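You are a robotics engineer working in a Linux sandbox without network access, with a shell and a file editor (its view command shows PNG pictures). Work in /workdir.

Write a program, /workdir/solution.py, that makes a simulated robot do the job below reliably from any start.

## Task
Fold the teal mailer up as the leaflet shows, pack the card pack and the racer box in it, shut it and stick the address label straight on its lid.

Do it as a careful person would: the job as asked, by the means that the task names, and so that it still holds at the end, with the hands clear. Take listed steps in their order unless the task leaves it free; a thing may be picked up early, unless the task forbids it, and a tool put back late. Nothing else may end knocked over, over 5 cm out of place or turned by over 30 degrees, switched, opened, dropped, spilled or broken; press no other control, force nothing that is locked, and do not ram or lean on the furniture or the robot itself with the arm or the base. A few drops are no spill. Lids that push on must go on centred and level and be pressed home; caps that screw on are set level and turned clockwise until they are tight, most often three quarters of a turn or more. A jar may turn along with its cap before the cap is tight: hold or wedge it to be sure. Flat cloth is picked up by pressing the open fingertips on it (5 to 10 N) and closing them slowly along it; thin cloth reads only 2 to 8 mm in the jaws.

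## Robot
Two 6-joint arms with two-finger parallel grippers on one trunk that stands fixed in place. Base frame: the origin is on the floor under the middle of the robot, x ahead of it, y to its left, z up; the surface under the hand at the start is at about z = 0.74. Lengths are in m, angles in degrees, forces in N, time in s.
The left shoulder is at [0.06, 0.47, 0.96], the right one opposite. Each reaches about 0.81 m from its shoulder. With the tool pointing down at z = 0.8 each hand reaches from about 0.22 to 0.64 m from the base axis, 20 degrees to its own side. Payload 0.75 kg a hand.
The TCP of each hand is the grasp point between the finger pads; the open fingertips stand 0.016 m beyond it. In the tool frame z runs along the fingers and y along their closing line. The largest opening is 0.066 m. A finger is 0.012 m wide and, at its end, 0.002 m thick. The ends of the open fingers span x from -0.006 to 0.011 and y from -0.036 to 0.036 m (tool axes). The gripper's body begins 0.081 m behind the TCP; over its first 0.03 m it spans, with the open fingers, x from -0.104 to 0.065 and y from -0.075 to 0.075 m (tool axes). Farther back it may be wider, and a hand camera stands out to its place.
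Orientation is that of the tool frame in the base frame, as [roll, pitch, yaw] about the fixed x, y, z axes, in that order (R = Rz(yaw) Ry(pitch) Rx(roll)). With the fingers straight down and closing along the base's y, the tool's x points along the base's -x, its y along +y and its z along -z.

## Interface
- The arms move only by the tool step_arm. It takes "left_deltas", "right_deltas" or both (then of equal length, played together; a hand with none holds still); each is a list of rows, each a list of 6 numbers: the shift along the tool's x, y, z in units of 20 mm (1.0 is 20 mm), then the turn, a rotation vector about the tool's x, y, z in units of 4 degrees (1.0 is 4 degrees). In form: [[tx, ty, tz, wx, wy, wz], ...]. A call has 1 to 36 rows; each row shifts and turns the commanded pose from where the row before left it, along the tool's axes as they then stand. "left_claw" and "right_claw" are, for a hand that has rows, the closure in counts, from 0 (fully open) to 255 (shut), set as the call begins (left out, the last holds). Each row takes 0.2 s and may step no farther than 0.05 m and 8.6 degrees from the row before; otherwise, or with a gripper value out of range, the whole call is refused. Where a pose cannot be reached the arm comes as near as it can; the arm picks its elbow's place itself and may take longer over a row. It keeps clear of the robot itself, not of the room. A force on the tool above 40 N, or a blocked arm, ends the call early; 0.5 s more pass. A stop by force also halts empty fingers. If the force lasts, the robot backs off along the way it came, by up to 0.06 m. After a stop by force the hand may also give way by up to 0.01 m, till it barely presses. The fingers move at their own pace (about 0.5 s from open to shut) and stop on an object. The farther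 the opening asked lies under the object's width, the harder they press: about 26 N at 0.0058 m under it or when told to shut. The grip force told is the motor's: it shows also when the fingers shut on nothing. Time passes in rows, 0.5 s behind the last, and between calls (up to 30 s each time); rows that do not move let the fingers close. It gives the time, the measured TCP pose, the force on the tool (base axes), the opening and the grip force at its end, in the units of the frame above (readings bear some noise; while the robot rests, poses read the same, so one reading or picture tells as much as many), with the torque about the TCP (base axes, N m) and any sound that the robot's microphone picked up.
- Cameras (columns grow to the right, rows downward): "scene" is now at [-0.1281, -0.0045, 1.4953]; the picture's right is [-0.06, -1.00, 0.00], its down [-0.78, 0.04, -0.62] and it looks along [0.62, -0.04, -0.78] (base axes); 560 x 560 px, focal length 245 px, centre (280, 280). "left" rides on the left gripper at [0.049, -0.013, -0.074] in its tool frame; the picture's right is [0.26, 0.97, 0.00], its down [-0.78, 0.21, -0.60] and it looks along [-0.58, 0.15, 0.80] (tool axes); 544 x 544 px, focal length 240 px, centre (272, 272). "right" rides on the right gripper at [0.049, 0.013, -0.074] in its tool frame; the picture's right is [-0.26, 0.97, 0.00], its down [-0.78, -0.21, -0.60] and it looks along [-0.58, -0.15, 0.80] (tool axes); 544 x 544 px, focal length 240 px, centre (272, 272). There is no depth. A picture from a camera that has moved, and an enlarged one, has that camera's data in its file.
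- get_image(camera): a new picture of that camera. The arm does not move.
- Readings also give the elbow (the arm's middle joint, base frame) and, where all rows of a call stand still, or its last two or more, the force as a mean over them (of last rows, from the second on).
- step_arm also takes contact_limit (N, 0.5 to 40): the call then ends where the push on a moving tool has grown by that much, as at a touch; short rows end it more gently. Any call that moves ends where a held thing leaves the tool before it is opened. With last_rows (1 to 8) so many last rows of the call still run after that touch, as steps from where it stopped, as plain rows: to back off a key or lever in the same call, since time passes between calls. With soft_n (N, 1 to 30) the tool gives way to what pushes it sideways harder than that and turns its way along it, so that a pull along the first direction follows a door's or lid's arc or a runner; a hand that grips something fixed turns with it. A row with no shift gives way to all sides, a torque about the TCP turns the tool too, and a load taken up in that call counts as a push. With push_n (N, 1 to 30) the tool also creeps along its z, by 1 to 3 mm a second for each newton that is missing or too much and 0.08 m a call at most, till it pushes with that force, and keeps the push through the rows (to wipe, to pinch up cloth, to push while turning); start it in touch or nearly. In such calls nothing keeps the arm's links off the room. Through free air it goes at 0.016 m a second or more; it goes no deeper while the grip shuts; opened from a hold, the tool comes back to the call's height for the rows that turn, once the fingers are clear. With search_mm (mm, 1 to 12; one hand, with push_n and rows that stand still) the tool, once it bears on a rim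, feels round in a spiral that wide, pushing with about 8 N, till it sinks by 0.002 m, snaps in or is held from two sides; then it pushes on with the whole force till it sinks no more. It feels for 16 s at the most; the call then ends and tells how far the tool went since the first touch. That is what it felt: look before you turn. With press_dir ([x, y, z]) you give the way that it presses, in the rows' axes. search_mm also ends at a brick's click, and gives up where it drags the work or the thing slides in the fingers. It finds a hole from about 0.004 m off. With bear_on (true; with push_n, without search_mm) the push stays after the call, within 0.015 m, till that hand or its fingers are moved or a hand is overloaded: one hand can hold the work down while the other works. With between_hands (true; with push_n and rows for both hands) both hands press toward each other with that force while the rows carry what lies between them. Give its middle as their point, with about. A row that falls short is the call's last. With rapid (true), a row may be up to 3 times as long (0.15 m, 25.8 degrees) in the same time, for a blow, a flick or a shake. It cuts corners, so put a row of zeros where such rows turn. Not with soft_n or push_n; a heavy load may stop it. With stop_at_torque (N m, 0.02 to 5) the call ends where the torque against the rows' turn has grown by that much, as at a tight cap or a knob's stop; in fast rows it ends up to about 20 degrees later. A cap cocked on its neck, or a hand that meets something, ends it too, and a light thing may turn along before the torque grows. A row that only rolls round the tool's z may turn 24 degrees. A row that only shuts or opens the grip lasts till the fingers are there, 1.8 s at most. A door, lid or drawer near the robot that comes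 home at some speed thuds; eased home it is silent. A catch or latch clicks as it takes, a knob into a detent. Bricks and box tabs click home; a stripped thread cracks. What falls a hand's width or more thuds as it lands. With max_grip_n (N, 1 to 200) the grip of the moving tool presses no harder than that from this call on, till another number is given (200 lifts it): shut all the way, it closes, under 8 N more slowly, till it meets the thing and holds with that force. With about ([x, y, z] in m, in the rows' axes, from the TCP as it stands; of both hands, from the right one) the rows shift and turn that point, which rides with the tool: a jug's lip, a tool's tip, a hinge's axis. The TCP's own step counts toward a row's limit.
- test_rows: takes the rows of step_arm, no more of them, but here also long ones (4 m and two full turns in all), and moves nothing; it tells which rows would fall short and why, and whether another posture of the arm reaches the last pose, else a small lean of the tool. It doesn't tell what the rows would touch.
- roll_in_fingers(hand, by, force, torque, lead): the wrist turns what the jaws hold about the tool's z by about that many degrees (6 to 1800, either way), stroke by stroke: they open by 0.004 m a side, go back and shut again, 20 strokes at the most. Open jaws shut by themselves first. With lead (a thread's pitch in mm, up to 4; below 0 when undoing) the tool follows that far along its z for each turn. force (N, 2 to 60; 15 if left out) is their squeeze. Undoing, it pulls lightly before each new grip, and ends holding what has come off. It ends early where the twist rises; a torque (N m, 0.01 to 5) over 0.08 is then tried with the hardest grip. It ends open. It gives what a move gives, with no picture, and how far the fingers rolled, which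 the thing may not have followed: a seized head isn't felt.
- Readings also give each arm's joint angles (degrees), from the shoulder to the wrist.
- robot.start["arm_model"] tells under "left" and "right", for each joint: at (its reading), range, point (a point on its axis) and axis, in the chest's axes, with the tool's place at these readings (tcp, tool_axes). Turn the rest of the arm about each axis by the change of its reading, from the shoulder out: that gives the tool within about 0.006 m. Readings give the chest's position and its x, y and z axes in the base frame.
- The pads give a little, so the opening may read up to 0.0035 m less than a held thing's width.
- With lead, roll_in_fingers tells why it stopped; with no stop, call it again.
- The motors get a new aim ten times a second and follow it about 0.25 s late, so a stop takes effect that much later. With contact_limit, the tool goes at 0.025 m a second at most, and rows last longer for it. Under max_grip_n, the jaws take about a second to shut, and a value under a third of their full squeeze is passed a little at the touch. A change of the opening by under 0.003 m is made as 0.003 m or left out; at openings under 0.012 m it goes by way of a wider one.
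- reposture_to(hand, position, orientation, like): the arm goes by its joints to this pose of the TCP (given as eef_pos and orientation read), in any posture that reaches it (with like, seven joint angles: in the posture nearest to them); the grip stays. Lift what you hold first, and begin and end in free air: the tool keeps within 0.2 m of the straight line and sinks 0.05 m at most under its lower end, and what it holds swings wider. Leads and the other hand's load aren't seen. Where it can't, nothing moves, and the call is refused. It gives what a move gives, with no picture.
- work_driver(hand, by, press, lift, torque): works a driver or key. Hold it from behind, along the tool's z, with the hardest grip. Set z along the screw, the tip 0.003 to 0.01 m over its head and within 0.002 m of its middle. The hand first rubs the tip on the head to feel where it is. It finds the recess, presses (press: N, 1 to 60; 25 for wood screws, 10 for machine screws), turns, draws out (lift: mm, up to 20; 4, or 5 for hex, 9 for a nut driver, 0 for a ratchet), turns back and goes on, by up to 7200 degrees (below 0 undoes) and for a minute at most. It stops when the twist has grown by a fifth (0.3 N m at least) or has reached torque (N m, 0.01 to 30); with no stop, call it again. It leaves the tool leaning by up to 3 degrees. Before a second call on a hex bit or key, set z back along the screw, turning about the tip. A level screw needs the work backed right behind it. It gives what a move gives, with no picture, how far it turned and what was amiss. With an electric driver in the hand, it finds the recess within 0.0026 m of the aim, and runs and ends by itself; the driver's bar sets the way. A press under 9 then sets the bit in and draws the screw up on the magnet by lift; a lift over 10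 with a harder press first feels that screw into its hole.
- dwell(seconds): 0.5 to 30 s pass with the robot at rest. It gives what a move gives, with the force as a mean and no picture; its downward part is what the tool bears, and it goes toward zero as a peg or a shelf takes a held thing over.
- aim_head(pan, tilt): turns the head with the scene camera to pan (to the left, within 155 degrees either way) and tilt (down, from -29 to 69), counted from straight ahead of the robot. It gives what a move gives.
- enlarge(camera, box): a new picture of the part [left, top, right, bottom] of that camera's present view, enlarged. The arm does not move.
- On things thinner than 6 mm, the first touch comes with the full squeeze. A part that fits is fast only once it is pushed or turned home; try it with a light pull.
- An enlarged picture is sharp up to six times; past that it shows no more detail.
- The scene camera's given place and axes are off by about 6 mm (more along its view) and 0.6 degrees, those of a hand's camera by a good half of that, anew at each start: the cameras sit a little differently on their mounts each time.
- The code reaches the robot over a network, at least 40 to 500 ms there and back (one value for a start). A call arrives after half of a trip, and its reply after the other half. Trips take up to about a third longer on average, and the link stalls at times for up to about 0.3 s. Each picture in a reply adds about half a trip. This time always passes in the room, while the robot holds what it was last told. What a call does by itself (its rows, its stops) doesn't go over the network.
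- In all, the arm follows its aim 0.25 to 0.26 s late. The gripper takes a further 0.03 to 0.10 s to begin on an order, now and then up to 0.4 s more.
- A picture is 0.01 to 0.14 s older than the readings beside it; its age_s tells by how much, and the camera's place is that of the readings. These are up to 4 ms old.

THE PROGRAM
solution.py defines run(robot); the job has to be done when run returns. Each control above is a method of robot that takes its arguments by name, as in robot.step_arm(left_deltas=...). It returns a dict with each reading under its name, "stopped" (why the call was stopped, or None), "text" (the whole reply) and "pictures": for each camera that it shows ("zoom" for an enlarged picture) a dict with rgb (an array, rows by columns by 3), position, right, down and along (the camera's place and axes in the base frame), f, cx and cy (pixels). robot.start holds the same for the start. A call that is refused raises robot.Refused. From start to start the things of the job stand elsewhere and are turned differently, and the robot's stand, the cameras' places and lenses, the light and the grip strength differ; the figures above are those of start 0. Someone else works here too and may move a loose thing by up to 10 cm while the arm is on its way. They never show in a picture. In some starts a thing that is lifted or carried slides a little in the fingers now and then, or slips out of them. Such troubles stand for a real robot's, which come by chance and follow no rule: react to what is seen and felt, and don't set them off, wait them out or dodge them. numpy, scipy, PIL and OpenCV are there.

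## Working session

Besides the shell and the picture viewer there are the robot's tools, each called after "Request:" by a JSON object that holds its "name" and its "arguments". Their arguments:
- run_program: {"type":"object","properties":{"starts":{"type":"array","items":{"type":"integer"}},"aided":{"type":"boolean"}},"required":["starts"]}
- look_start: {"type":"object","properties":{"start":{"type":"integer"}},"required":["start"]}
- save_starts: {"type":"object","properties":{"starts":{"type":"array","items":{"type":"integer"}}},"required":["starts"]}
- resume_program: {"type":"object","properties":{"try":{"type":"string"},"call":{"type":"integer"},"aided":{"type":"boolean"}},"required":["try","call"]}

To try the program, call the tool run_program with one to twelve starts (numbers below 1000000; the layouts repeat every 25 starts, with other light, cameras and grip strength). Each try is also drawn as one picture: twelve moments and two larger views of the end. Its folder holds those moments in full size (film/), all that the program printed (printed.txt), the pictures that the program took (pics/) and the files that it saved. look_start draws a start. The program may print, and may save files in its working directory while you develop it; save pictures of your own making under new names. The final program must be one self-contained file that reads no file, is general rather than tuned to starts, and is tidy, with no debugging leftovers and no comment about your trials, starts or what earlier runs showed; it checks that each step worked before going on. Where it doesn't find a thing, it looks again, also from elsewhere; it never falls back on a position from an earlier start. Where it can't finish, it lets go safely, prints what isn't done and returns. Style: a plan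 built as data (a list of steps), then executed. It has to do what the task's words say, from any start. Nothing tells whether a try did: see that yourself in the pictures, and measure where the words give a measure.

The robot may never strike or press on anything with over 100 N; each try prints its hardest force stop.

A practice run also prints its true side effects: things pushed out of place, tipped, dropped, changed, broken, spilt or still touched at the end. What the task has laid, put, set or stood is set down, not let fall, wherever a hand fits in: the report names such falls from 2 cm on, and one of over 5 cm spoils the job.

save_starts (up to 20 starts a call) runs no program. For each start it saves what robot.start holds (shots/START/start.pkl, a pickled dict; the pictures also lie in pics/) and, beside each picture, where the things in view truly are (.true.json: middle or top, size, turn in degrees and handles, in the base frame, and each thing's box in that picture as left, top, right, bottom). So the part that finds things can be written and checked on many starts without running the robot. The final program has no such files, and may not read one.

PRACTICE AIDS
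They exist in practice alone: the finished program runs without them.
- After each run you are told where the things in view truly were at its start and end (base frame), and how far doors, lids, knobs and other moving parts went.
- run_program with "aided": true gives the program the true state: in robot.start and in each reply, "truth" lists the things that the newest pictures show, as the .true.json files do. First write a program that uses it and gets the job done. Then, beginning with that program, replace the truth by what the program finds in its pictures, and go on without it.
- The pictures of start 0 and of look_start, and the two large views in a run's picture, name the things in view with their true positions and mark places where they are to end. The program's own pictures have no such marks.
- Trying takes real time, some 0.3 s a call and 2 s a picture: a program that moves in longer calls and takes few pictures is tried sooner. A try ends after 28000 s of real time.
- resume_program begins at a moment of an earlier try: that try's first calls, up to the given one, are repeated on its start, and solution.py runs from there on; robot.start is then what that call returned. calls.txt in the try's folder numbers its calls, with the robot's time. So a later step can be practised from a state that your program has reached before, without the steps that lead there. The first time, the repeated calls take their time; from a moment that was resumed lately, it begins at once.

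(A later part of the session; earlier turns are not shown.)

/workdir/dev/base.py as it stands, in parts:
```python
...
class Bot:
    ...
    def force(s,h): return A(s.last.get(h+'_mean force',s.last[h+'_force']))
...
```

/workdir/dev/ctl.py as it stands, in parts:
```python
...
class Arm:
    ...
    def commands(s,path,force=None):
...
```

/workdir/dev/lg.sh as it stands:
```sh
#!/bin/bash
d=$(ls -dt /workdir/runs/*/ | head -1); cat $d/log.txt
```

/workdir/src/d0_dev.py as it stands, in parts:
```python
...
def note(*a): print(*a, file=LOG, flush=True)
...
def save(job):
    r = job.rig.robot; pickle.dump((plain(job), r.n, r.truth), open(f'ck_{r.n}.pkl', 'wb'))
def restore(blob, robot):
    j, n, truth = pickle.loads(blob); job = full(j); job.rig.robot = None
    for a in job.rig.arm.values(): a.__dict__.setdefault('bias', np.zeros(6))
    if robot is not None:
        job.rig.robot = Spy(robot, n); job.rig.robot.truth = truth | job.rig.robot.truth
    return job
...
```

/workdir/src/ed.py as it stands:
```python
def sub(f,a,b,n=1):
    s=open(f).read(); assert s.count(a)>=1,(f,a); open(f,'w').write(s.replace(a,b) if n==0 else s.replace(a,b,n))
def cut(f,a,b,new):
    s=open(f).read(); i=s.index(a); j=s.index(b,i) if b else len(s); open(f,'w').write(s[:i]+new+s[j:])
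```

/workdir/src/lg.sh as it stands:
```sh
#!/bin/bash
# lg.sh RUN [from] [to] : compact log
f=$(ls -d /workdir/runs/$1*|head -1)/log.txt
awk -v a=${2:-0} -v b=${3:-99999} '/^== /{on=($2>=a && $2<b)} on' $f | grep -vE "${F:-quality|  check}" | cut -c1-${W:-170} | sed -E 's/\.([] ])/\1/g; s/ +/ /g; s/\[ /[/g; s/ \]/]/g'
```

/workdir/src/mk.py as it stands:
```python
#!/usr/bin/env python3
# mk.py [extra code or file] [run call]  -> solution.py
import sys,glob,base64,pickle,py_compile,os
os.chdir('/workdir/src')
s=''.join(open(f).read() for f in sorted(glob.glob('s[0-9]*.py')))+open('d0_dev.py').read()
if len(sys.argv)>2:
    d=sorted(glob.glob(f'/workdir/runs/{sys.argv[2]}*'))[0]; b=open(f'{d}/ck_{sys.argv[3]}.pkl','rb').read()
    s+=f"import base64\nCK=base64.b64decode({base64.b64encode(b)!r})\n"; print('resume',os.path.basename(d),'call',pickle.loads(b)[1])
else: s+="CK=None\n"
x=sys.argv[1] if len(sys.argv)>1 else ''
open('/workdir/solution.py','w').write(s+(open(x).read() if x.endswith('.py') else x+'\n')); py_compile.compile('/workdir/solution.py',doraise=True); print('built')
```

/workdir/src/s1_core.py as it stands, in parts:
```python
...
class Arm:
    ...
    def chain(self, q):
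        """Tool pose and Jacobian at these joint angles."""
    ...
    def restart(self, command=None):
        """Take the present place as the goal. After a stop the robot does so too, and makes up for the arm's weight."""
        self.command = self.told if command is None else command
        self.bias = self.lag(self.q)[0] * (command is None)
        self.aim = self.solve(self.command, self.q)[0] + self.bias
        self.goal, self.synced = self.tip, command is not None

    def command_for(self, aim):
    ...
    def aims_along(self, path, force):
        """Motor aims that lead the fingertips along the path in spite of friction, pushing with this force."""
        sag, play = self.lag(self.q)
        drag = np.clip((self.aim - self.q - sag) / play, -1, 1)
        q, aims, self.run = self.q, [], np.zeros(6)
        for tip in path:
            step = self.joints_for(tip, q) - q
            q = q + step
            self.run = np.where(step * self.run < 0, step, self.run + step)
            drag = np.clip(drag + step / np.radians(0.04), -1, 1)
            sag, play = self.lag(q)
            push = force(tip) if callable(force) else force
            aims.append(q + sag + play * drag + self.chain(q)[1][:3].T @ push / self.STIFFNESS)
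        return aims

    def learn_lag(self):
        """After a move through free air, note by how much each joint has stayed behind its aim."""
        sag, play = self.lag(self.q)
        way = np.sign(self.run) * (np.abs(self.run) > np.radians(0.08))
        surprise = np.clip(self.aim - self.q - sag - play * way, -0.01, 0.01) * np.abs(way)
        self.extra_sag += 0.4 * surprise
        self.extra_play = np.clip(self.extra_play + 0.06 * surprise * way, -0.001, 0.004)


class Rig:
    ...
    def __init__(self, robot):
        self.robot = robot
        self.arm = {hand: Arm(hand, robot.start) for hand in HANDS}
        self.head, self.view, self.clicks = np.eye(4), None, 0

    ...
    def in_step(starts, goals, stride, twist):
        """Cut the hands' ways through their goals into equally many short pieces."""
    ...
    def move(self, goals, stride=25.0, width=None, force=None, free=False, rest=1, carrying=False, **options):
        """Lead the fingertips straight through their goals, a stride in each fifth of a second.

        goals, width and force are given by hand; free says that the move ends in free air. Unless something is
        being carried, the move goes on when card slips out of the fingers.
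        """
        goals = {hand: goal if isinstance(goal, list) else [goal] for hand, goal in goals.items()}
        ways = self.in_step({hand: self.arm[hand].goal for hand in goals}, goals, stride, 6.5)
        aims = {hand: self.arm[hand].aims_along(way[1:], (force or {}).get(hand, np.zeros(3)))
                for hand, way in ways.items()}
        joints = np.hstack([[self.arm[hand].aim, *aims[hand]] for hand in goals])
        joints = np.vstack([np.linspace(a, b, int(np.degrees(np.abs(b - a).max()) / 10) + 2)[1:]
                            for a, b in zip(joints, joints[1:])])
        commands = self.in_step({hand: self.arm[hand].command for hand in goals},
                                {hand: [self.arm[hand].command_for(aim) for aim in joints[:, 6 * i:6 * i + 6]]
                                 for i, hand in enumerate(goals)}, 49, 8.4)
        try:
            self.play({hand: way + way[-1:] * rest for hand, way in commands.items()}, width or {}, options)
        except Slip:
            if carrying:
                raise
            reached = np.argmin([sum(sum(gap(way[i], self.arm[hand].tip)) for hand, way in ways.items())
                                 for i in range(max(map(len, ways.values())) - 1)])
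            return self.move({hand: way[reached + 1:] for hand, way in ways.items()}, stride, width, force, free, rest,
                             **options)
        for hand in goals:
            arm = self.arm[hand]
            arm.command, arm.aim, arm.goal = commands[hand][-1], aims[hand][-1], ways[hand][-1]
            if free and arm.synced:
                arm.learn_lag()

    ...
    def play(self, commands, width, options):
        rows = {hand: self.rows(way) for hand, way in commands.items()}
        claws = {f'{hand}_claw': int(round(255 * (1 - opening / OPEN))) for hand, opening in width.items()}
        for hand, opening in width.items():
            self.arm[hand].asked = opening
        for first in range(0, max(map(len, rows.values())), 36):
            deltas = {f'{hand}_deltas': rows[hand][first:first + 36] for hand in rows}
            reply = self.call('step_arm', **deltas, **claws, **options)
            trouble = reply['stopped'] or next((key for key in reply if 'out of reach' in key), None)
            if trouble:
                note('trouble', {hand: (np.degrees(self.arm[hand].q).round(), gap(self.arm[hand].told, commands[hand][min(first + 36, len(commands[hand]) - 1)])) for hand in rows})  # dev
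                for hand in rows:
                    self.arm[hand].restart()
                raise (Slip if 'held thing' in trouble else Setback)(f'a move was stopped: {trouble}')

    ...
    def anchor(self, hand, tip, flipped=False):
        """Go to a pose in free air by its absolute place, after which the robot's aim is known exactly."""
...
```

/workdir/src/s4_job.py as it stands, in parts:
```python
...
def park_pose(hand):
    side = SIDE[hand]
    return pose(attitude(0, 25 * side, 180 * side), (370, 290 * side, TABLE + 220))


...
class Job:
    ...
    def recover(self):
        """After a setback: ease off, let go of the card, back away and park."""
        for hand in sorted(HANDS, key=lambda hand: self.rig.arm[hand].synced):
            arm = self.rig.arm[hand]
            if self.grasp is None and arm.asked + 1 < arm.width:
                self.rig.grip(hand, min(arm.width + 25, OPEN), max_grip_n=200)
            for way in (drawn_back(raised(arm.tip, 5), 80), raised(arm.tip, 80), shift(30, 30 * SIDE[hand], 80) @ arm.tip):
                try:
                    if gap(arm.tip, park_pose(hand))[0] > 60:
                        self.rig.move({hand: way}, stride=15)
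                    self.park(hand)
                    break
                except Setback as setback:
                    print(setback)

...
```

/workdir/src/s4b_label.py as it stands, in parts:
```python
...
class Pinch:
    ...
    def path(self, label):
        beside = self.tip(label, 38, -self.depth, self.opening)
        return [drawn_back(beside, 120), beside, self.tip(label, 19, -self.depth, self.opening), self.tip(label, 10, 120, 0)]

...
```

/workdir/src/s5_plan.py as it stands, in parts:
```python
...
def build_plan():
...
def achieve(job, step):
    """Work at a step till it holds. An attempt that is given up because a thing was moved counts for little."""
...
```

```bash
cd /workdir/src; cat > /tmp/e.py <<'EOF'
from ed import *
f='s1_core.py'
sub(f,"""        self.goal, self.synced = self.tip, command is not None
""","""        self.goal, self.push, self.synced = self.tip, np.zeros(3), command is not None
""")
sub(f,"""        self.extra_sag += 0.4 * surprise
""","""        self.extra_sag = np.clip(self.extra_sag + 0.4 * surprise, -0.02, 0.02)
""")
sub(f,"""            push = force(tip) if callable(force) else force
            aims.append(q + sag + play * drag + self.chain(q)[1][:3].T @ push / self.STIFFNESS)""","""            aims.append(q + sag + play * drag + self.chain(q)[1][:3].T @ force / self.STIFFNESS)""")
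cut(f,"        goals = {hand: goal if isinstance(goal, list)","        joints = np.hstack","""        goals = {hand: goal if isinstance(goal, list) else [goal] for hand, goal in goals.items()}
        pushes = {hand: (force or {}).get(hand, np.zeros(3)) if hand in goals else arm.push for hand, arm in self.arm.items()}
        waiting = {hand: arm.goal for hand, arm in self.arm.items() if hand not in goals}
        ways = self.in_step({hand: self.arm[hand].goal for hand in goals}, goals, stride, 6.5)
        aims = {hand: self.arm[hand].aims_along(way[1:], pushes[hand]) for hand, way in ways.items()}
""")
sub(f,"""            reached = np.argmin(""","""            if waiting:
                self.move(waiting, force=pushes)
            reached = np.argmin(""")
sub(f,"""            arm.command, arm.aim, arm.goal = commands[hand][-1], aims[hand][-1], ways[hand][-1]
""","""            arm.command, arm.aim, arm.goal, arm.push = commands[hand][-1], aims[hand][-1], ways[hand][-1], pushes[hand]
""")
sub(f,"""                for hand in rows:
                    self.arm[hand].restart()
""","""                self.stopped = list(rows)
                for arm in self.arm.values():
                    arm.restart()
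""")
sub(f,"self.head, self.view, self.clicks = np.eye(4), None, 0","self.head, self.view, self.clicks, self.stopped = np.eye(4), None, 0, []")
sub('s4_job.py',"key=lambda hand: self.rig.arm[hand].synced):","key=lambda hand: hand not in self.rig.stopped):")
sub('d0_dev.py',"for a in job.rig.arm.values(): a.__dict__.setdefault('bias', np.zeros(6))","""for a in job.rig.arm.values(): a.__dict__.setdefault('bias', np.zeros(6)); a.__dict__.setdefault('push', np.zeros(3))
    job.rig.__dict__.setdefault('stopped', [])""")
EOF
PYTHONPATH=. python3 /tmp/e.py; grep -n "callable\|lambda tip" s*.py; ls ../runs | tail -8; ls ../runs/080*/ | grep ck_; F="quality|check|say|thing" ./lg.sh 080 500 | tail -30
```

```text
077_start0
077_start13
077_start19
077_start7
078_start13
079_start13
080_start13
081_start13
ck_1023.pkl
ck_1042.pkl
ck_1082.pkl
ck_1101.pkl
ck_1141.pkl
ck_1160.pkl
ck_1200.pkl
ck_1219.pkl
ck_1259.pkl
ck_1278.pkl
ck_1318.pkl
ck_1337.pkl
ck_1376.pkl
ck_1395.pkl
ck_1435.pkl
ck_1454.pkl
ck_1473.pkl
ck_1513.pkl
ck_1532.pkl
ck_1572.pkl
ck_1591.pkl
ck_1631.pkl
ck_1650.pkl
ck_1690.pkl
ck_1709.pkl
ck_1728.pkl
ck_1768.pkl
ck_1787.pkl
ck_1827.pkl
ck_1846.pkl
ck_1865.pkl
ck_1905.pkl
ck_1924.pkl
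ck_1943.pkl
ck_1983.pkl
ck_2002.pkl
ck_2021.pkl
ck_2061.pkl
ck_2080.pkl
ck_2099.pkl
ck_2139.pkl
ck_2158.pkl
ck_324.pkl
ck_382.pkl
ck_395.pkl
ck_412.pkl
ck_437.pkl
ck_489.pkl
ck_508.pkl
ck_529.pkl
ck_550.pkl
ck_598.pkl
ck_612.pkl
ck_631.pkl
ck_650.pkl
ck_690.pkl
ck_709.pkl
ck_749.pkl
ck_768.pkl
ck_787.pkl
ck_827.pkl
ck_846.pkl
ck_886.pkl
ck_905.pkl
ck_945.pkl
ck_964.pkl
ck_983.pkl
== 2061 t3432 r3270 slide the mailer into place for the packing #0.0
 jump 2069 teal mailer [-54 17 1] -2 tilt 2
look 2080 [402 16 -1] [-3 1 -0] low=89 lwt=90/83 liw=90/96 row=89 rwt=90/82 riw=90/97
== 2080 t3467 r3306 slide the mailer into place for the packing #1.0
look 2099 [394 14 -1] [-3 1 -0] low=89 lwt=90/83 liw=90/96 row=89? rwt=90/82 riw=90/97
== 2099 t3499 r3341 pack the card pack #5.5
 jump 2117 card pack [-2 3 30] 0 tilt 0
 jump 2118 card pack [85 -164 17] -87 tilt 3
 jump 2119 teal mailer [23 -3 1] -7 tilt 0
 jump 2119 card pack [13 -216 60] 2 tilt 7
 jump 2121 teal mailer [28 -8 0] 11 tilt 0
 jump 2121 card pack [32 16 11] 4 tilt 13
 jump 2122 card pack [-133 367 -39] 82 tilt 0
 jump 2123 card pack [4 -10 -73] -2 tilt 0
SETBACK the mailer has been moved
look 2136 [446 4 4] [-3 2 -0] low=89 lwt=90/83 liw=90/96 row=89 rwt=90/82 riw=90/97
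== 2139 t3562 r3407 slide the mailer into place for the packing #0.0
 jump 2147 teal mailer [-53 16 1] -3 tilt 2
look 2158 [400 17 -1] [-3 1 0] low=89 lwt=90/83 liw=90/96 row=89 rwt=90/82 riw=90/97
== 2158 t3596 r3437 pack the card pack #5.75
 jump 2176 card pack [-2 3 29] 1 tilt 0
 jump 2177 card pack [88 -161 18] -86 tilt 4
 jump 2178 teal mailer [29 -7 0] -14 tilt 0
 jump 2178 card pack [19 -213 61] 3 tilt 8
 jump 2180 card pack [36 19 13] 5 tilt 16
 jump 2181 card pack [-146 360 -42] 79 tilt 0
 jump 2182 card pack [3 -9 -75] -3 tilt 1
SETBACK the mailer has been moved
look 2195 [435 8 -13] [-2 1 0] low=89 lwt=90/83 liw=90/96 row=89 rwt=90/82 riw=90/97
GAVE UP could not pack the card pack
```

```bash
cd /workdir/src; cat > /tmp/x.py <<'EOF'
SNAP[0]=True; MOST[0]=2
_run=run
@guarded
def run(job):
    for h,a in job.rig.arm.items():
        a.extra_sag*=0; a.extra_play*=0; job.rig.anchor(h, park_pose(h))
    plan = build_plan()
    for job.index in range(getattr(job, 'index', 0), min(len(plan), UNTIL[0])):
        try: achieve(job, plan[job.index])
        except (Setback, Stuck) as trouble:
            note('GAVE UP', trouble); job.recover(); return
    save(job); note('DONE', job.rig.robot.n, job.rig.robot.last.get('clock'), round(time.time() - T0))
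EOF
python3 mk.py /tmp/x.py 080 650
```

```text
resume 080_start13 call 650
built
```

Request:
{"name": "resume_program", "arguments": {"try": "080_start13", "call": 650, "aided": true}}

```text
start 13: the program ran to its end; ended at 1836 s after 369 calls; force stops 0; side effects: none; picture: runs/082_start13/film.png
truly, at the start (base frame, m): teal mailer middle [0.348, 0.0, 0.741], turned -90.0 degrees; card pack middle [0.345, 0.323, 0.758], turned -6.0 degrees; teal mailer inside top [0.352, 0.0, 0.743], turned -90.0 degrees; racer box middle [0.365, 0.452, 0.76], turned -13.0 degrees; address label middle [0.278, -0.348, 0.815], turned -99.0 degrees; teal mailer right outer wall middle [0.347, -0.126, 0.741], turned to -0.0 degrees (shut 90.0, open 0.0); teal mailer left inner wall middle [0.348, 0.197, 0.741], turned to 0.0 degrees (shut 90.0, open 0.0); teal mailer right wall top middle [0.347, -0.162, 0.741], turned to 0.0 degrees (shut 90.0, open 0.0); teal mailer right front ear middle [0.26, -0.115, 0.741], turned to -0.0 degrees (shut 90.0, open 0.0); teal mailer left wall top middle [0.348, 0.162, 0.741], turned to 0.0 degrees (shut 90.0, open 0.0); teal mailer right back ear middle [0.435, -0.115, 0.741], turned to 0.0 degrees (shut 90.0, open 0.0); teal mailer right inner wall middle [0.347, -0.197, 0.741], turned to 0.0 degrees (shut 90.0, open 0.0); teal mailer left outer wall middle [0.348, 0.126, 0.741], turned to -0.0 degrees (shut 90.0, open 0.0); teal mailer front wall middle [0.259, 0.0, 0.741], turned to 0.0 degrees (shut 90.0, open 0.0); teal mailer back wall middle [0.437, 0.0, 0.741], turned to -0.0 degrees (shut 90.0, open 0.0); teal mailer left back ear middle [0.436, 0.115, 0.741], turned to 0.0 degrees (shut 90.0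, open 0.0)
truly, at the end (base frame, m): address label middle [0.397, 0.012, 0.806], turned -85.0 degrees; label feeder middle [0.319, -0.355, 0.777], turned -99.0 degrees; order board middle [0.355, 0.392, 0.744], turned -9.0 degrees; teal mailer left wall top middle [0.395, 0.105, 0.807], turned to 83.1 degrees (shut 90.0, open 0.0); teal mailer left outer wall middle [0.395, 0.109, 0.774], turned to 89.6 degrees (shut 90.0, open 0.0); teal mailer left lid wing middle [0.396, 0.098, 0.78], turned to 89.1 degrees (shut 90.0, open 0.0); teal mailer left inner wall middle [0.395, 0.102, 0.775], turned to 96.2 degrees (shut 90.0, open 0.0); teal mailer right wall top middle [0.395, -0.075, 0.807], turned to 88.1 degrees (shut 90.0, open 0.0); teal mailer right outer wall middle [0.395, -0.078, 0.774], turned to 89.6 degrees (shut 90.0, open 0.0); teal mailer right lid wing middle [0.396, -0.067, 0.78], turned to 89.1 degrees (shut 90.0, open 0.0); teal mailer right inner wall middle [0.395, -0.071, 0.775], turned to 91.3 degrees (shut 90.0, open 0.0); teal mailer lid middle [0.396, 0.015, 0.804], turned to 91.5 degrees (shut 90.0, open 0.0); teal mailer front wall middle [0.338, 0.015, 0.774], turned to 89.4 degrees (shut 90.0, open 0.0); teal mailer tuck flap middle [0.341, 0.015, 0.773], turned to 88.1 degrees (shut 90.0, open 0.0); teal mailer back wall middle [0.451, 0.015, 0.774], turned to 90.9 degrees (shut 90.0, open 0.0)
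truly, parts that move: teal mailer right outer wall turns from 90 (shut) to 0 (open) degrees: -0 at the start, -0 to 90.4 on the way, 89.6 at the end; teal mailer left inner wall turns from 90 (shut) to 0 (open) degrees: 0 at the start, 0 to 98 on the way, 96.2 at the end; teal mailer right wall top turns from 90 (shut) to 0 (open) degrees: 0 at the start, 0 to 88.1 on the way, 88.1 at the end; teal mailer right front ear turns from 90 (shut) to 0 (open) degrees: -0 at the start, -0 to 90.1 on the way, 89.5 at the end; teal mailer left wall top turns from 90 (shut) to 0 (open) degrees: 0 at the start, 0 to 83.2 on the way, 83.1 at the end; teal mailer right back ear turns from 90 (shut) to 0 (open) degrees: 0 at the start, 0 to 90.1 on the way, 89.5 at the end; teal mailer right inner wall turns from 90 (shut) to 0 (open) degrees: 0 at the start, 0 to 98.5 on the way, 91.3 at the end; teal mailer left outer wall turns from 90 (shut) to 0 (open) degrees: -0 at the start, -0 to 89.8 on the way, 89.6 at the end
```

```bash
cd /workdir/src; F="quality|  check" ./lg.sh 082
```

```text
== 652 t1145 r2 pack the card pack #0.0
 thing 655 card [341 325 749] 85 err [-1.2 0.3 0] 0.8
 thing 659 card [342 325 749] 84 err [-0.3 0.2 0] -0.1 0.98 [0.9 0.84]
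 thing 662 card [342 325 749] 84 err [-0.6 0 0] -0.2 0.99 [0.35 0.18]
 say 665 lfe=90 low=90 lwt=82 liw=98 lbe=90 rwt=82 row=90 at [399 17 0] tip [-84.9 311.6 13.9] F [2 -1 3] w 55.1
 jump 666 card pack [-2 0 30] 0 tilt 0
 jump 667 card pack [44 -106 3] -83 tilt 1
 jump 668 card pack [2 -224 48] -1 tilt 0
 thing 670 card [386 -6 830] 0 err [-0.4 -0.6 0.2] -0.3 0.9 [-1.09 0 2.83] [3.04 1.62]
 jump 671 card pack [16 2 -1] 1 tilt 2
 jump 672 card pack [-3 -2 -81] 0 tilt 2
 say 676 fw=90 bw=90 riw=98 row=90 rbe=90 rwt=82 liw=98 low=90 lfe=90 lbe=90 at [399 17 0] tip [1.2 6.2 7.6] F [-7 11 9] w 55.1
look 684 [397 19 0] [-2 2 0] low=89 lwt=90/82 liw=90/98 row=89 rwt=90/82 riw=90/98
 thing 687 card [398 -5 743] 1 err [-1.5 -0.8 0] 0.9
== 687 t1199 r57 pack the racer box #0.0
 thing 690 racer [361 454 749] -12 err [-1.4 -0.2 0] 0.5
 thing 695 racer [362 453 749] 167 err [-1 -1.1 0] -0.2 0.96 [0.97 0.72]
 thing 697 racer [362 453 749] 167 err [-1.3 -1.1 0] -0.2 0.97 [0.23 0.03]
 say 700 rwt=82 row=90 riw=98 low=90 lfe=90 at [399 17 0] tip [-43 416.6 18.4] F [1 -0 3] w 38.8
 jump 701 racer box [-2 1 30] 1 tilt 0
 jump 702 racer box [24 -201 3] -144 tilt 2
 jump 703 racer box [4 -34 0] -24 tilt 0
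 jump 704 racer box [-2 -167 44] 0 tilt 0
 thing 706 racer [385 51 825] 0 err [-1.1 -0.5 -0.7] -0.2 0.67 [-0.43 -0 0.83] [0.93 0.72]
 jump 707 racer box [17 2 0] 1 tilt 1
 jump 708 racer box [-2 1 -78] 0 tilt 1
 say 713 liw=98 low=90 lfe=90 fw=90 lbe=90 lwt=82 bw=90 riw=98 row=90 rbe=90 at [399 17 0] tip [-0.7 56 12.5] F [-1 0 9] w 38.8
look 721 [397 19 0] [-2 2 0] low=89 lwt=90/82 liw=90/98 row=89 rwt=90/82 riw=90/98
 thing 724 racer [400 53 743] 1 err [0.1 -0.8 0] 0.7
== 724 t1265 r120 fold the tuck flap #0.0
 say 738 rfe=90 rwt=82 riw=98 row=90 rbe=90 tf=113 l=2 lwt=82 fw=90 at [400 16 -1] tip [270.6 58.3 -0.8] F [-7 3 7] w 1.9
look 750 [398 18 -0] [-3 1 -0] tf=58 low=89 lwt=90/82 liw=90/98 row=89 rwt=90/82 riw=90/97
== 750 t1333 r200 fold the left wing of the lid #0.0
 say 761 rfe=90 lw=87 rwt=82 riw=98 row=90 rbe=90 lwt=82 fw=90 tf=59 liw=97 at [402 16 -1] tip [178.9 125.6 1.1] F [-5 9 3] w 1.9
 say 765 rfe=90 rwt=83 riw=98 row=90 rbe=90 fw=90 lw=40 bw=91 lwt=82 at [401 17 0] tip [235.5 166.4 -12.9] F [9 -7 -3] w 35.7
 say 770 rfe=90 rwt=83 lw=124 l=-5 riw=98 row=90 rbe=90 tf=59 lwt=82 fw=90 bw=90 at [400 21 -3] tip [173.4 154 28.5] F [12 -15 -3] w 42.6
 say 775 rfe=90 rwt=83 riw=97 row=90 rbe=90 lw=70 fw=90 lwt=82 bw=90 at [397 23 -1] tip [218.7 163.2 -26.7] F [9 -4 -6] w 65.7
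look 784 [396 19 -0] [-3 1 -0] tf=58 low=89 lwt=90/82 liw=90/97 lw=69 row=89 rwt=90/83 riw=90/96
== 784 t1416 r334 fold the left wing of the lid #1.0
 say 797 lw=155 rfe=90 rwt=84 l=2 riw=97 row=90 rbe=90 tf=59 lwt=82 fw=90 bw=91 at [398 21 -1] tip [176.9 148.3 1.9] F [10 -10 -1] w 25.8
 say 802 rfe=90 rwt=84 riw=97 row=90 rbe=90 lw=88 fw=90 lwt=82 bw=91 l=2 at [398 21 0] tip [219.6 149.1 -52.8] F [10 -3 -6] w 66.1
look 811 [396 20 -0] [-2 1 -0] tf=58 low=89 lwt=90/82 liw=90/97 lw=88 row=89 rwt=90/84 riw=90/96
== 811 t1477 r415 fold the right wing of the lid #0.0
 say 824 lfe=90 rw=86 lwt=82 liw=98 low=90 rwt=84 lbe=90 lw=88 fw=90 l=2 riw=96 at [399 21 1] tip [177.6 -125.6 2.1] F [-5 -12 3] w 1.9
 say 828 lfe=90 lwt=82 liw=98 low=90 lbe=90 lw=88 fw=90 rw=40 bw=91 rwt=84 at [397 20 0] tip [232.9 -167.6 -10.2] F [7 8 -3] w 35.7
 say 833 lfe=90 lwt=82 rw=123 liw=98 l=-5 low=90 lbe=90 tf=59 rwt=84 lw=88 fw=90 at [394 15 3] tip [174.3 -151.9 31.9] F [11 15 -9] w 42.9
 say 838 lfe=90 lwt=82 liw=98 low=90 lbe=90 rw=68 lw=88 fw=90 rwt=84 bw=90 at [390 14 1] tip [216.5 -163 -24.5] F [9 5 -6] w 65.4
look 847 [395 20 -0] [-2 1 -0] tf=58 low=89 lwt=90/82 liw=90/97 lw=88 row=89 rwt=90/84 riw=90/96 rw=68
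== 847 t1562 r552 fold the right wing of the lid #1.0
 say 860 rw=156 lfe=90 lwt=83 liw=97 low=90 lbe=90 tf=59 lw=88 rwt=84 fw=90 at [393 16 0] tip [176.9 -150.8 2] F [10 11 -7] w 24.3
 say 865 lfe=90 lwt=83 liw=97 low=90 lbe=90 rw=88 lw=88 fw=90 rwt=84 bw=90 at [393 16 0] tip [218 -149 -52.4] F [9 6 -6] w 65.7
look 874 [392 17 -0] [-3 1 -0] tf=58 low=89 lwt=90/83 liw=90/96 lw=88 row=89 rwt=90/84 riw=90/96 rw=86
== 874 t1623 r636 shut the lid #0.0
insist [6 -3.1 13.7] [-0 -0 -6]
insist [-2 -1.9 2.5] [1.8 -1.1 -2.4]
insist [-1.5 -0.6 0] [1.2 -1 -1.6]
 say 886 rwt=84 tf=112 row=90 riw=95 rw=88 rfe=90 rbe=90 lw=88 fw=90 bw=90 at [395 16 0] tip [13.9 26.7 162.9] F [-8 8 -2] w 54.7
 say 888 rwt=84 tf=123 row=90 riw=95 rw=88 l=4 rfe=90 rbe=90 lw=88 lwt=83 fw=90 at [395 16 0] tip [10 27 151.3] F [15 -15 3] w 41.0
insist [2.5 -1.8 1.9] [-0 -0 -4]
insist [2.5 -1.5 3.5] [1.4 -1.5 -4.5]
insist [1.7 -1.3 3.8] [2.2 -2.1 -3.8]
STOP 892 stopped in row 3 (left hand): the held thing left the tool; the commanded pose is now the measured one
trouble {'left': (array([56., 28., 93., -7., 37., -33]), (np.float64(24.198741675716416), np.float64(2.7606316335092855)))}
insist [0.2 -0.2 1.2] [2.3 -2 -2.7]
 say 895 rw=88 rwt=85 tf=115 row=90 riw=94 l=50 rfe=90 rbe=90 lw=88 lwt=83 fw=90 at [395 17 0] tip [-3.2 25.2 115.2] F [-3 3 -2] w 41.0
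insist [0.6 1.5 1.4] [2.3 -2 -2.7]
 say 897 rwt=85 rw=89 tf=113 l=68 row=90 riw=94 rfe=90 rbe=90 fw=90 lw=89 lwt=83 at [395 17 0] tip [-13.1 23.5 93.7] F [-1 -1 7] w 41.4
 say 899 rwt=85 rw=89 tf=100 row=90 riw=94 l=78 rfe=90 rbe=90 fw=90 lw=89 lwt=83 at [395 17 0] tip [-16.6 29.9 82.9] F [-6 9 4] w 45.2
 say 901 rwt=85 rw=89 row=90 riw=94 l=92 rfe=90 rbe=90 tf=88 fw=89 lwt=83 lw=89 at [396 17 0] tip [-66.3 32.1 73.2] F [-1 5 25] w 46.4
 say 904 rwt=86 rw=89 row=90 riw=93 l=92 rfe=90 rbe=90 tf=88 fw=89 lwt=83 lw=89 at [396 16 0] tip [-67.2 33.1 73] F [1 2 16] w 47.1
 say 907 rwt=88 rw=89 row=90 riw=91 l=92 rfe=90 rbe=90 fw=89 tf=88 lwt=83 lw=89 at [396 16 0] tip [-67.2 27 86.3] F [1 0 -8] w 47.9
look 916 [392 17 -0] [-4 1 -0] l=86/92 tf=92/88 low=88 lwt=90/83 liw=90/96 lw=88 row=90 rw=86/89
 thing 917 addre [404 -39 808] 2 err [129.6 307.7 -7.5] 10.9 -0.96
== 917 t1703 r752 take the label off its feeder #0.0
 thing 919 addre [276 -348 815] -9 err [1.6 -0.7 0] 0.4
NOTE 921 every row is in reach : 
pinch 0 False [18, 44, 51, 36, 56]
 thing 926 addre [274 -347 815] -8 err [0.5 0.6 0] 0.8 0.71 [1.73 0.46]
 snap 928 [0.278, -0.348, 0.815] -99.0 0 [248 -342 810] [-4 -2 3]
 snap 933 [0.281, -0.349, 0.827] -99.0 0 [243 -353 823] [3 9 12]
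 snap 936 [0.28, -0.348, 0.925] -115.0 40 [241 -351 935] [2 0 -7]
== 937 t1731 r779 lay the label on the lid #0.0
 thing 942 addre [363 23 850] 2 err [-4 0.2 0.8] -4.7 0.74 [-5.05 0.69 0] [10.07 0 2.84]
 thing 947 addre [383 22 836] 0 err [-1.1 0.9 0.7] -4.2 0.74 [2.05 0.03 -0] [9.29 0 -0.08]
 snap 953 [0.398, 0.017, 0.815] -86.0 15 [363 5 816] [1 1 3]
look 966 [392 15 -0] [-4 0 -0] l=86/92 tf=92/88 low=88 lwt=90/83 liw=90/96 lw=88 row=90 rw=86/89
 thing 967 addre [394 14 808] 5 err [-0.1 1.5 1.5] -0.1 0.96
== 967 t1770 r842 press the label down #0.0
 thing 968 addre [394 14 808] 5 err [-0.1 1.5 1.5] -0.0 0.96
look 1019 [391 16 0] [-5 1 0] l=86/92 tf=92/88 low=88 lwt=90/83 liw=90/96 lw=88 row=90 rw=86/89
DONE 1019 1834.7 896
```

View /workdir/runs/082_start13/film.png

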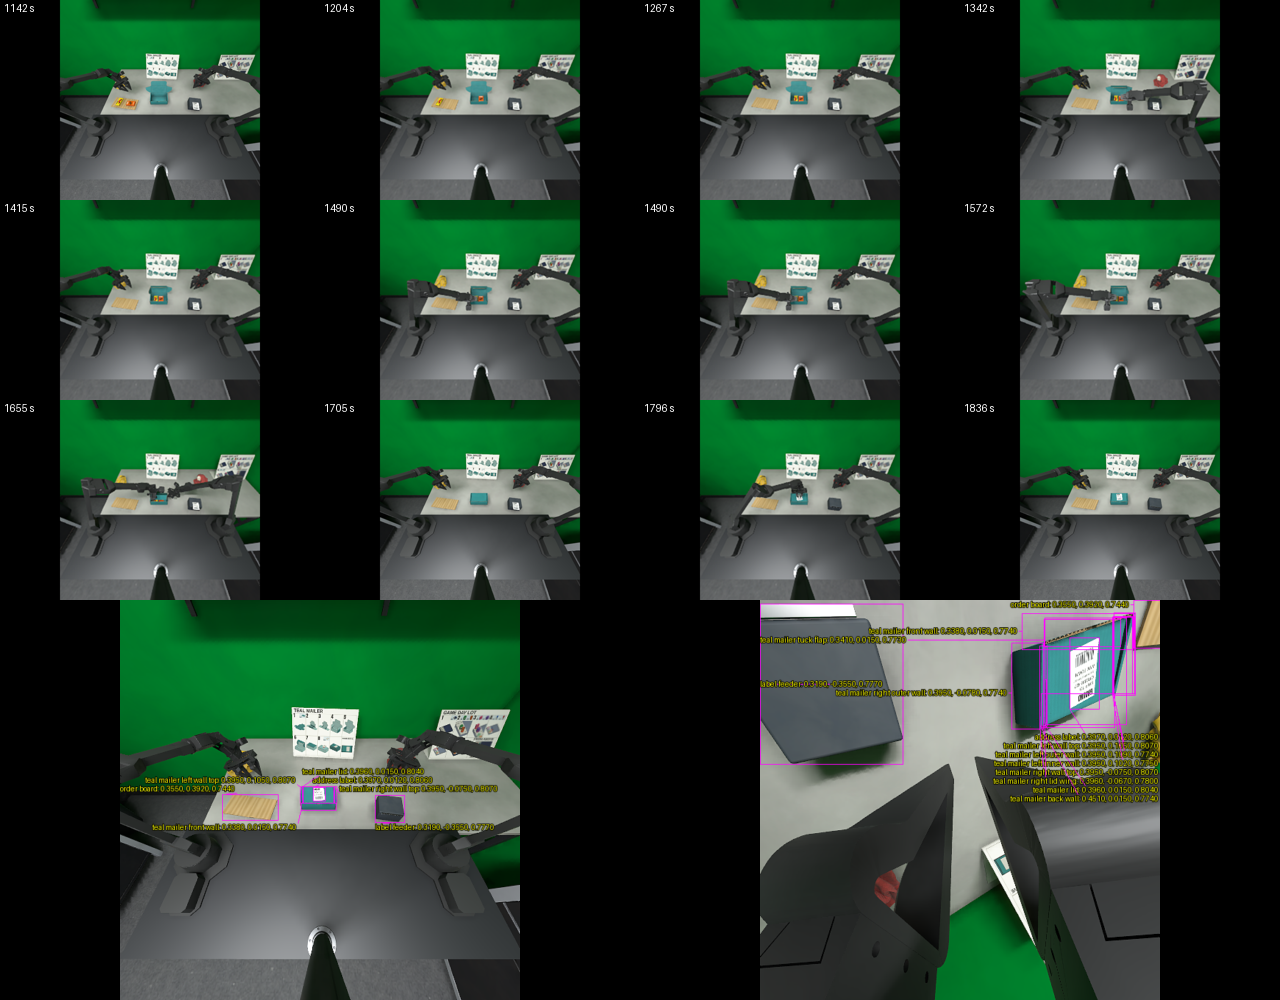

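```bash
cd /workdir; python3 src/pv.py 082 3 420 933 936 942 947 953 967; ls runs/082*/pics | wc -l; ls runs/082*/pics | tail -3; cat src/pv.py
```

```text
301 96
192
994_right.png
996_zoom.json
996_zoom.png
import sys,cv2,numpy as np,glob,os
# pv.py run cols size calls...   (call numbers of enlarge / get_image)
run=sorted(glob.glob(f'/workdir/runs/{sys.argv[1]}*'))[0]; cols,size=int(sys.argv[2]),int(sys.argv[3])
calls=[l.split() for l in open(run+'/calls.txt') if l.split() and l.split()[0].isdigit()]
pc=[int(c[0]) for c in calls if c[3] in('enlarge','get_image')]
fs=[f for f in sorted(glob.glob(run+'/pics/*.png'),key=lambda f:int(os.path.basename(f).split('_')[0])) if not os.path.basename(f).startswith('000')]
m=dict(zip(pc[::-1],fs[::-1]))
def pic(run_call): return m[run_call]
if __name__=='__main__':
    ims=[]
    for a in sys.argv[4:]:
        crop=None
        if ':' in a: a,crop=a.split(':'); crop=list(map(float,crop.split(',')))
        n=min(m,key=lambda k:abs(k-int(a))); im=cv2.imread(m[n])
        if crop: h=len(im); x,y,r=[int(v*h) for v in crop]; im=im[max(0,y-r):y+r,max(0,x-r):x+r]
        im=cv2.resize(im,(size,size),interpolation=cv2.INTER_AREA if size<im.shape[0] else cv2.INTER_CUBIC)
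        cv2.putText(im,f'{n} '+os.path.basename(m[n])[:-4].split('_')[1],(3,14),0,0.5,(0,255,255),1); ims.append(im)
    while len(ims)%cols: ims.append(np.zeros_like(ims[0]))
    cv2.imwrite('/workdir/v/a.png',np.vstack([np.hstack(ims[i:i+cols]) for i in range(0,len(ims),cols)])); print(len(pc),len(fs))
```

View /workdir/v/a.png

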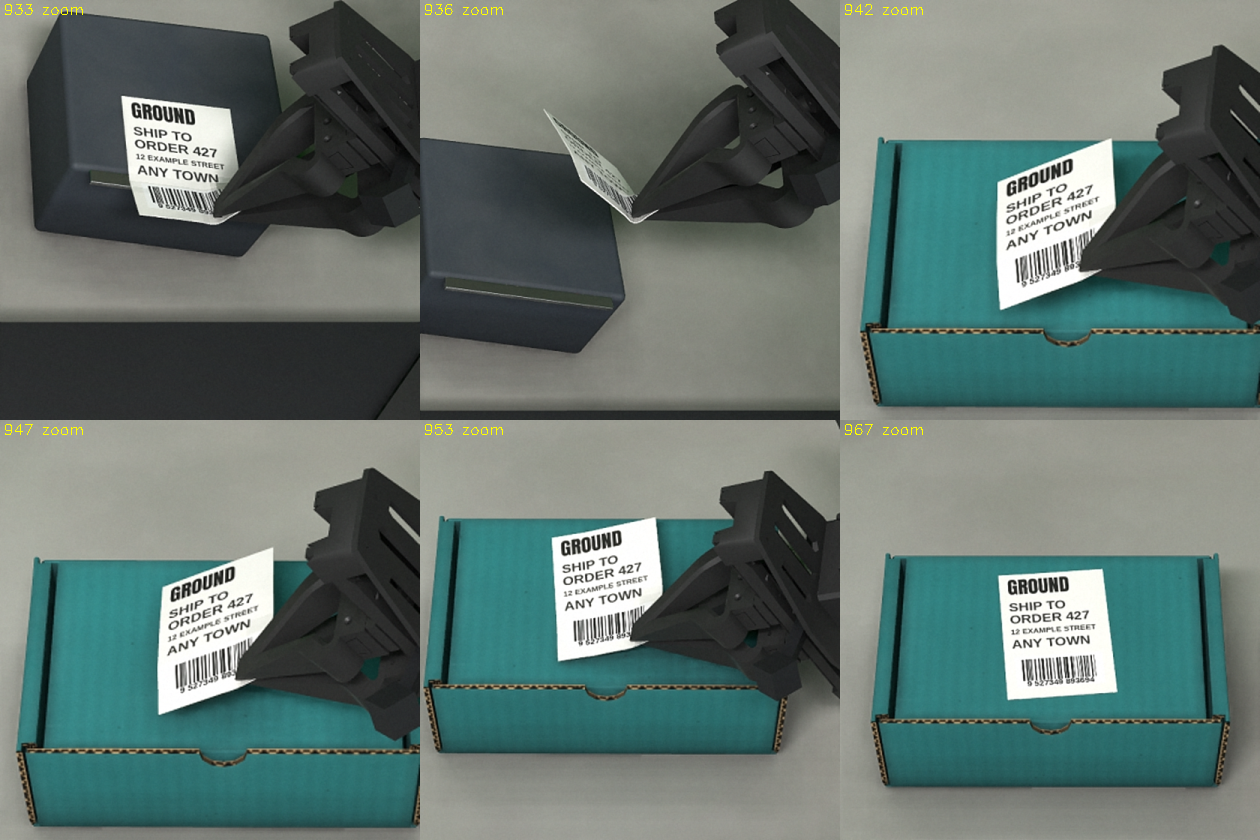

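```bash
cd /workdir/src; cat lib.py; cat > /tmp/t.py <<'EOF'
import os,sys; os.environ['OFFLINE']='1'
sys.path.insert(0,'/workdir/src')
from lib import *
EOF
cat ../runs/082*/pics/996_zoom.json; sed -n 935,955p ../runs/082*/calls.txt | cut -c1-200
```

```text
import os,glob; os.environ['OFFLINE']='1'
for f in sorted(glob.glob('/workdir/src/s[0-9]*.py'))+['/workdir/src/d0_dev.py']: exec(compile(open(f).read(),f,'exec'))
def start(s): return pickle.load(open(f'/workdir/shots/{s}/start.pkl','rb'))
import json
def things(s,cam='scene'): return {x['name']:x for x in json.load(open(f'/workdir/shots/{s}/pics/000_{cam}.true.json'))['things']}
def true_mailer(s):
    t=things(s)['teal mailer']; return Mailer(t['centre'][0]*1000,t['centre'][1]*1000,t['yaw']+90)
from scipy.optimize import nnls
def box(x,y,z): return np.array([[a,b,c] for a in x for b in y for c in z],float)
def mailer_parts(m): return {n:carry(f,[[x,y,z] for x,y in p.corners for z in (0,3)]) for f,(n,p) in zip(m.frames(),PANELS.items())}
def hand_parts(G,w,h):
    f=np.vstack([box((-a,a),(i,o),(z,)) for z,a,i,o in ((0,5.5,0,2.5),(-57,24,4,25),(-70,28,5,26),(-97,21,7,26))])+[0,w/2,0]; s=-13 if h=='left' else 13
    P={'f+':f,'f-':f*[1,-1,1],'rail':box((-22,22),(-75,75),(-97,-122)),'cube':box((22,62),(s-13,s+13),(-88,-112)),'d405':box((-115,-40),(-22,22),(-113,-160)),
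       'motor':box((-40,15),(-20,20),(-122,-155)),'wrist':box((-28,28),(-28,28),(-155,-235))}
    return {k:carry(G,v) for k,v in P.items()}
def cdist(a,b):
    ca,cb=a.mean(0),b.mean(0); lo=norm(ca-cb)-norm(a-ca,axis=1).max()-norm(b-cb,axis=1).max()
    if lo>50: return lo
    Mx=np.zeros((5,len(a)+len(b))); Mx[:3]=np.vstack([a-ca,ca-b]).T/1000; Mx[3,:len(a)]=30; Mx[4,len(a):]=30
    return nnls(Mx,[0,0,0,30,30],maxiter=2000)[1]*1000
PLATFORM=box((-300,178),(-700,700),(770,833))
ARM={h:Arm(h,start(13)) for h in HANDS}
def short(n): return ''.join(x[0] for x in n.split()) if ' ' in n else n
def gaps(m,hands,extra={},thr=12,ik=True):
    Pm=mailer_parts(m); H={h:hand_parts(G,w,h) for h,(G,w) in hands.items()}; out={}
    for h,(G,w) in hands.items():
        if ik:
            a=ARM[h]
            try:
                q=a.joints_for(G); mg=np.degrees(np.minimum(q-a.limits[:,0],a.limits[:,1]-q))
                if mg.min()<6: out[f'{h[0]} IK{mg.argmin()}']=mg.min()
                fr=np.eye(4); pt=[]
                for ax,p,an in zip(a.axes,a.points,q-a.zero):
                    pt.append(carry(fr,p)); fr=fr@about(p,ax,np.degrees(an))
                H[h]['arm']=np.vstack([box(*[(-25,25)]*3)+pt[4],box(*[(-30,30)]*3)+pt[2]])
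            except Setback: out[h[0]+' IK']=-1
        for k,v in H[h].items():
            if k[0]!='f': out[f'{h[0]}.{k}-table']=v[:,2].min()-740
            for n,p in {**Pm,'platform':PLATFORM,**extra}.items(): out[f"{h[0]}.{k}-{short(n)}"]=cdist(v,p)
    if len(H)==2:
        for k,v in H['left'].items():
            for n,p in H['right'].items(): out[f'l.{k}-r.{n}']=cdist(v,p)
    return {k:round(v) for k,v in out.items() if v<thr or 'IK' in k}
def draw(m,hands,name='/workdir/v/b.png',extra={},size=420,span=520):
    """three orthographic views"""
    from scipy.spatial import ConvexHull
    parts=[(v,(160,150,20)) for v in mailer_parts(m).values()]+[(v,(0,120,230)) for v in extra.values()]
    for h,(G,w) in hands.items(): parts+=[(v,(60,60,200) if h=='left' else (60,60,60)) for v in hand_parts(G,w,h).values()]
    ims=[]; c=carry(m.frame,(20,0,0))
    for A_ in (np.array([[0,-1,0],[-1,0,0]]),np.array([[0,-1,0],[0,0,-1]]),np.array([[1,0,0],[0,0,-1]])):
        im=np.full((size,size,3),255,np.uint8); o=c+(0,0,span*.35*(A_[1,2]!=0))
        for v,col in parts:
            p=((v-o)@A_.T*size/span+size/2); cv2.polylines(im,[cv2.convexHull((p*16).astype(np.int32))],True,col,1,cv2.LINE_AA,4)
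        ims.append(im)
    im=np.hstack(ims)
    if name: cv2.imwrite(name,im)
    return im
def optimise(f,x0,sig,n=600,seed=0):
    """maximise f by a small evolution strategy"""
    rg=np.random.default_rng(seed); x=np.array(x0,float); sig=np.array(sig,float); best=(f(x),x.copy()); s=sig.copy()
    for g in range(n//20):
        X=x+s*rg.standard_normal((20,len(x))); v=np.array([f(a) for a in X]); i=np.argsort(-v)[:5]
        if v[i[0]]>best[0]: best=(v[i[0]],X[i[0]].copy())
        s=0.7*s+0.3*np.sqrt(((X[i]-x)**2).mean(0)); x=X[i].mean(0)
    return best
class DryRig(Rig):
    """kinematic stand-in that reports reach and clearance"""
    def __init__(s,job,thr=6):
        s.job=job; s.arm={h:Arm(h,start(13)) for h in HANDS}; s.thr=thr; s.heard=''; s.n=0; s.extra={}; s.skip=(); s.frames=[]; s.robot=None
        for h in HANDS: s.anchor(h,park_pose(h))
    def anchor(s,h,tip,flipped=False):
        a=s.arm[h]; a.q=a.joints_for(tip,flipped=flipped); a.goal=tip; a.synced=True
    def settle(s,*a,**k): pass
    def grip(s,h,w,**k): s.arm[h].width=w
    def move(s,goals,stride=25.0,width=None,force=None,free=False,rest=1,**o):
        goals={h:g if isinstance(g,list) else [g] for h,g in goals.items()}
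        ways=s.in_step({h:s.arm[h].goal for h in goals},goals,20,8); out={}
        for h,w in (width or {}).items(): s.arm[h].width=w
        for i in range(1,len(next(iter(ways.values())))):
            for h in ways:
                a=s.arm[h]; q=a.joints_for(ways[h][i],a.q); j=np.degrees(np.abs(q-a.q).max()); a.q=q; a.goal=ways[h][i]
                mg=np.degrees(np.minimum(q-a.limits[:,0],a.limits[:,1]-q))
                if mg.min()<8: out[f'{h[0]}.IK{mg.argmin()}']=min(out.get(f'{h[0]}.IK{mg.argmin()}',99),round(mg.min()))
                if j>25: out[f'{h[0]}.jump']=round(j)
            for k,v in gaps(s.job.mailer,{h:(a.goal,a.width) for h,a in s.arm.items()},s.extra,30,False).items():
                two='-r.' in k
                if (v<s.thr or two and v<25) and not any(k[2]=='f' and k.endswith('-'+x) for x in s.skip): out[k]=min(out.get(k,99),v)
        s.n+=1; s.frames.append((s.job.mailer,{h:(a.goal,a.width) for h,a in s.arm.items()}))
        if out: print(s.n,' '.join(f'{k}={v}' for k,v in out.items()))
def dry(m,thr=6):
    j=object.__new__(Job); j.mailer=m; j.rig=DryRig(j,thr); j.look=lambda *a,**k:None; j.say=lambda *a,**k:None; return j
def worst(m,hands,skip=(),extra={}):
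    g=gaps(m,hands,extra,thr=60)
    g={k:(-50 if v<0 else v*2) if 'IK' in k else v-20*('-r.' in k) for k,v in g.items() if not any(k[2]=='f' and k.endswith('-'+x) for x in skip)}
    k=min(g,key=g.get) if g else None
    return (g[k],k) if g else (60,None)
DryRig.call=lambda *a,**k:None
def judge(states,skip=(),extra={},show=False):
    """worst clearance over successive states, with joint continuity"""
    q={}; out=[]
    for m,H in states:
        g=gaps(m,H,extra,thr=60,ik=False)
        g={k:v-15*('-r.' in k) for k,v in g.items() if not any(k[2]=='f' and k.endswith('-'+x) for x in skip)}
        for h,(G,w) in H.items():
            a=ARM[h]
            try:
                q[h]=a.joints_for(G,q.get(h)); mg=np.degrees(np.minimum(q[h]-a.limits[:,0],a.limits[:,1]-q[h])); g[f'{h[0]}.IK{mg.argmin()}']=round(mg.min()); g[h[0]+'.sing']=round(abs(np.degrees(q[h][4])))
                a.joints_for(shift(12,-12*SIDE[h],0)@G,q[h])
            except Setback: g[h[0]+'.IK']=-40
        k=min(g,key=g.get); out.append((g[k],k))
    if show: print(out)
    v=np.array([v for v,k in out]); return v.min()+0.02*np.minimum(v,25).sum()
def best(f,x0s,sig,skip,n=240,cost=lambda x:0,extra={}):
    for x0 in x0s:
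        b=optimise(lambda x:judge(f(x),skip,extra)-cost(x),x0,sig,n); print(np.round(b[1]),end=' '); judge(f(b[1]),skip,extra,True)
class IKRig(DryRig):
    """reach only: worst joint margin, least wrist bend, worst jump"""
    def move(s,goals,stride=25.0,width=None,force=None,free=False,rest=1,**o):
        goals={h:g if isinstance(g,list) else [g] for h,g in goals.items()}
        ways=s.in_step({h:s.arm[h].goal for h in goals},goals,40,12)
        for h in ways:
            a=s.arm[h]
            for t in ways[h][1:]:
                q=a.joints_for(t,a.q); a.q=q; a.goal=t
                mg=np.degrees(np.minimum(q-a.limits[:,0],a.limits[:,1]-q))
                if mg.min()<s.mg[0]: s.mg=(mg.min(),h[0]+str(mg.argmin()))
                if t[2,3]<TABLE+150: s.sing=min(s.sing,abs(np.degrees(q[4])))
def reach(f,m):
    j=dry(m); j.rig.__class__=IKRig; j.rig.mg=(99,''); j.rig.sing=99
    try: f(j)
    except Setback as e: return 'X'+str(e)[4]+str(e).split('reach')[-1].replace(' ','').replace('.',' ')
    return f'{j.rig.mg[0]:.0f}{j.rig.mg[1]}/{j.rig.sing:.0f}'
def layout(s):
    t=things(s); l=t['address label']; y=l['yaw']; c=vec(*l['centre'][:2])*1000+42*vec(cos(y+90),sin(y+90))
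    F=carry(on_table(*c,y),box((-60,60),(-59,59),(0,77)))
    a,b=(vec(*t[k]['centre'][:2])*1000 for k in ('card pack','racer box')); yb=t['card pack']['yaw']-3
    B=carry(on_table(*(a+b)/2,yb),box((-65,65),(-135,135),(0,9)))
    I=[carry(on_table(*a,t['card pack']['yaw']),box((-28,28),(-45,45),(9,27))),carry(on_table(*b,t['racer box']['yaw']),box((-47,47),(-20,20),(9,31)))]
    return F,B,I
TRAY={'back wall':89,'front wall':90}|{f'{h} {p}':90 for h in HANDS for p in ('front ear','back ear','outer wall','wall top','inner wall')}
def qs(h,G,near=None):
    try: return np.degrees(ARM[h].joints_for(G,near)).round().astype(int)
    except Setback: return 'X'
{"position": [-0.1316, 0.0, 1.4907], "right": [0.0006, -1.0, 0.0], "down": [-0.8198, -0.0005, -0.5727], "along": [0.5727, 0.0004, -0.8198], "f": 1970.0, "cx": -595.0, "cy": 74.4, "age_s": 0.11}935 1728.7 s step_arm
936 1728.9 s enlarge
937 1731.1 s step_arm
938 1732.9 s reposture_to
939 1735.1 s step_arm
940 1736.2 s step_arm
941 1737.3 s step_arm
942 1737.5 s enlarge
943 1738.8 s step_arm
944 1740.0 s step_arm
945 1741.1 s step_arm
946 1742.2 s step_arm
947 1742.4 s enlarge
948 1742.8 s enlarge
949 1744.1 s step_arm
950 1745.2 s step_arm
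951 1746.3 s step_arm
952 1749.4 s step_arm
953 1749.6 s enlarge
954 1753.2 s step_arm
955 1754.7 s step_arm
```

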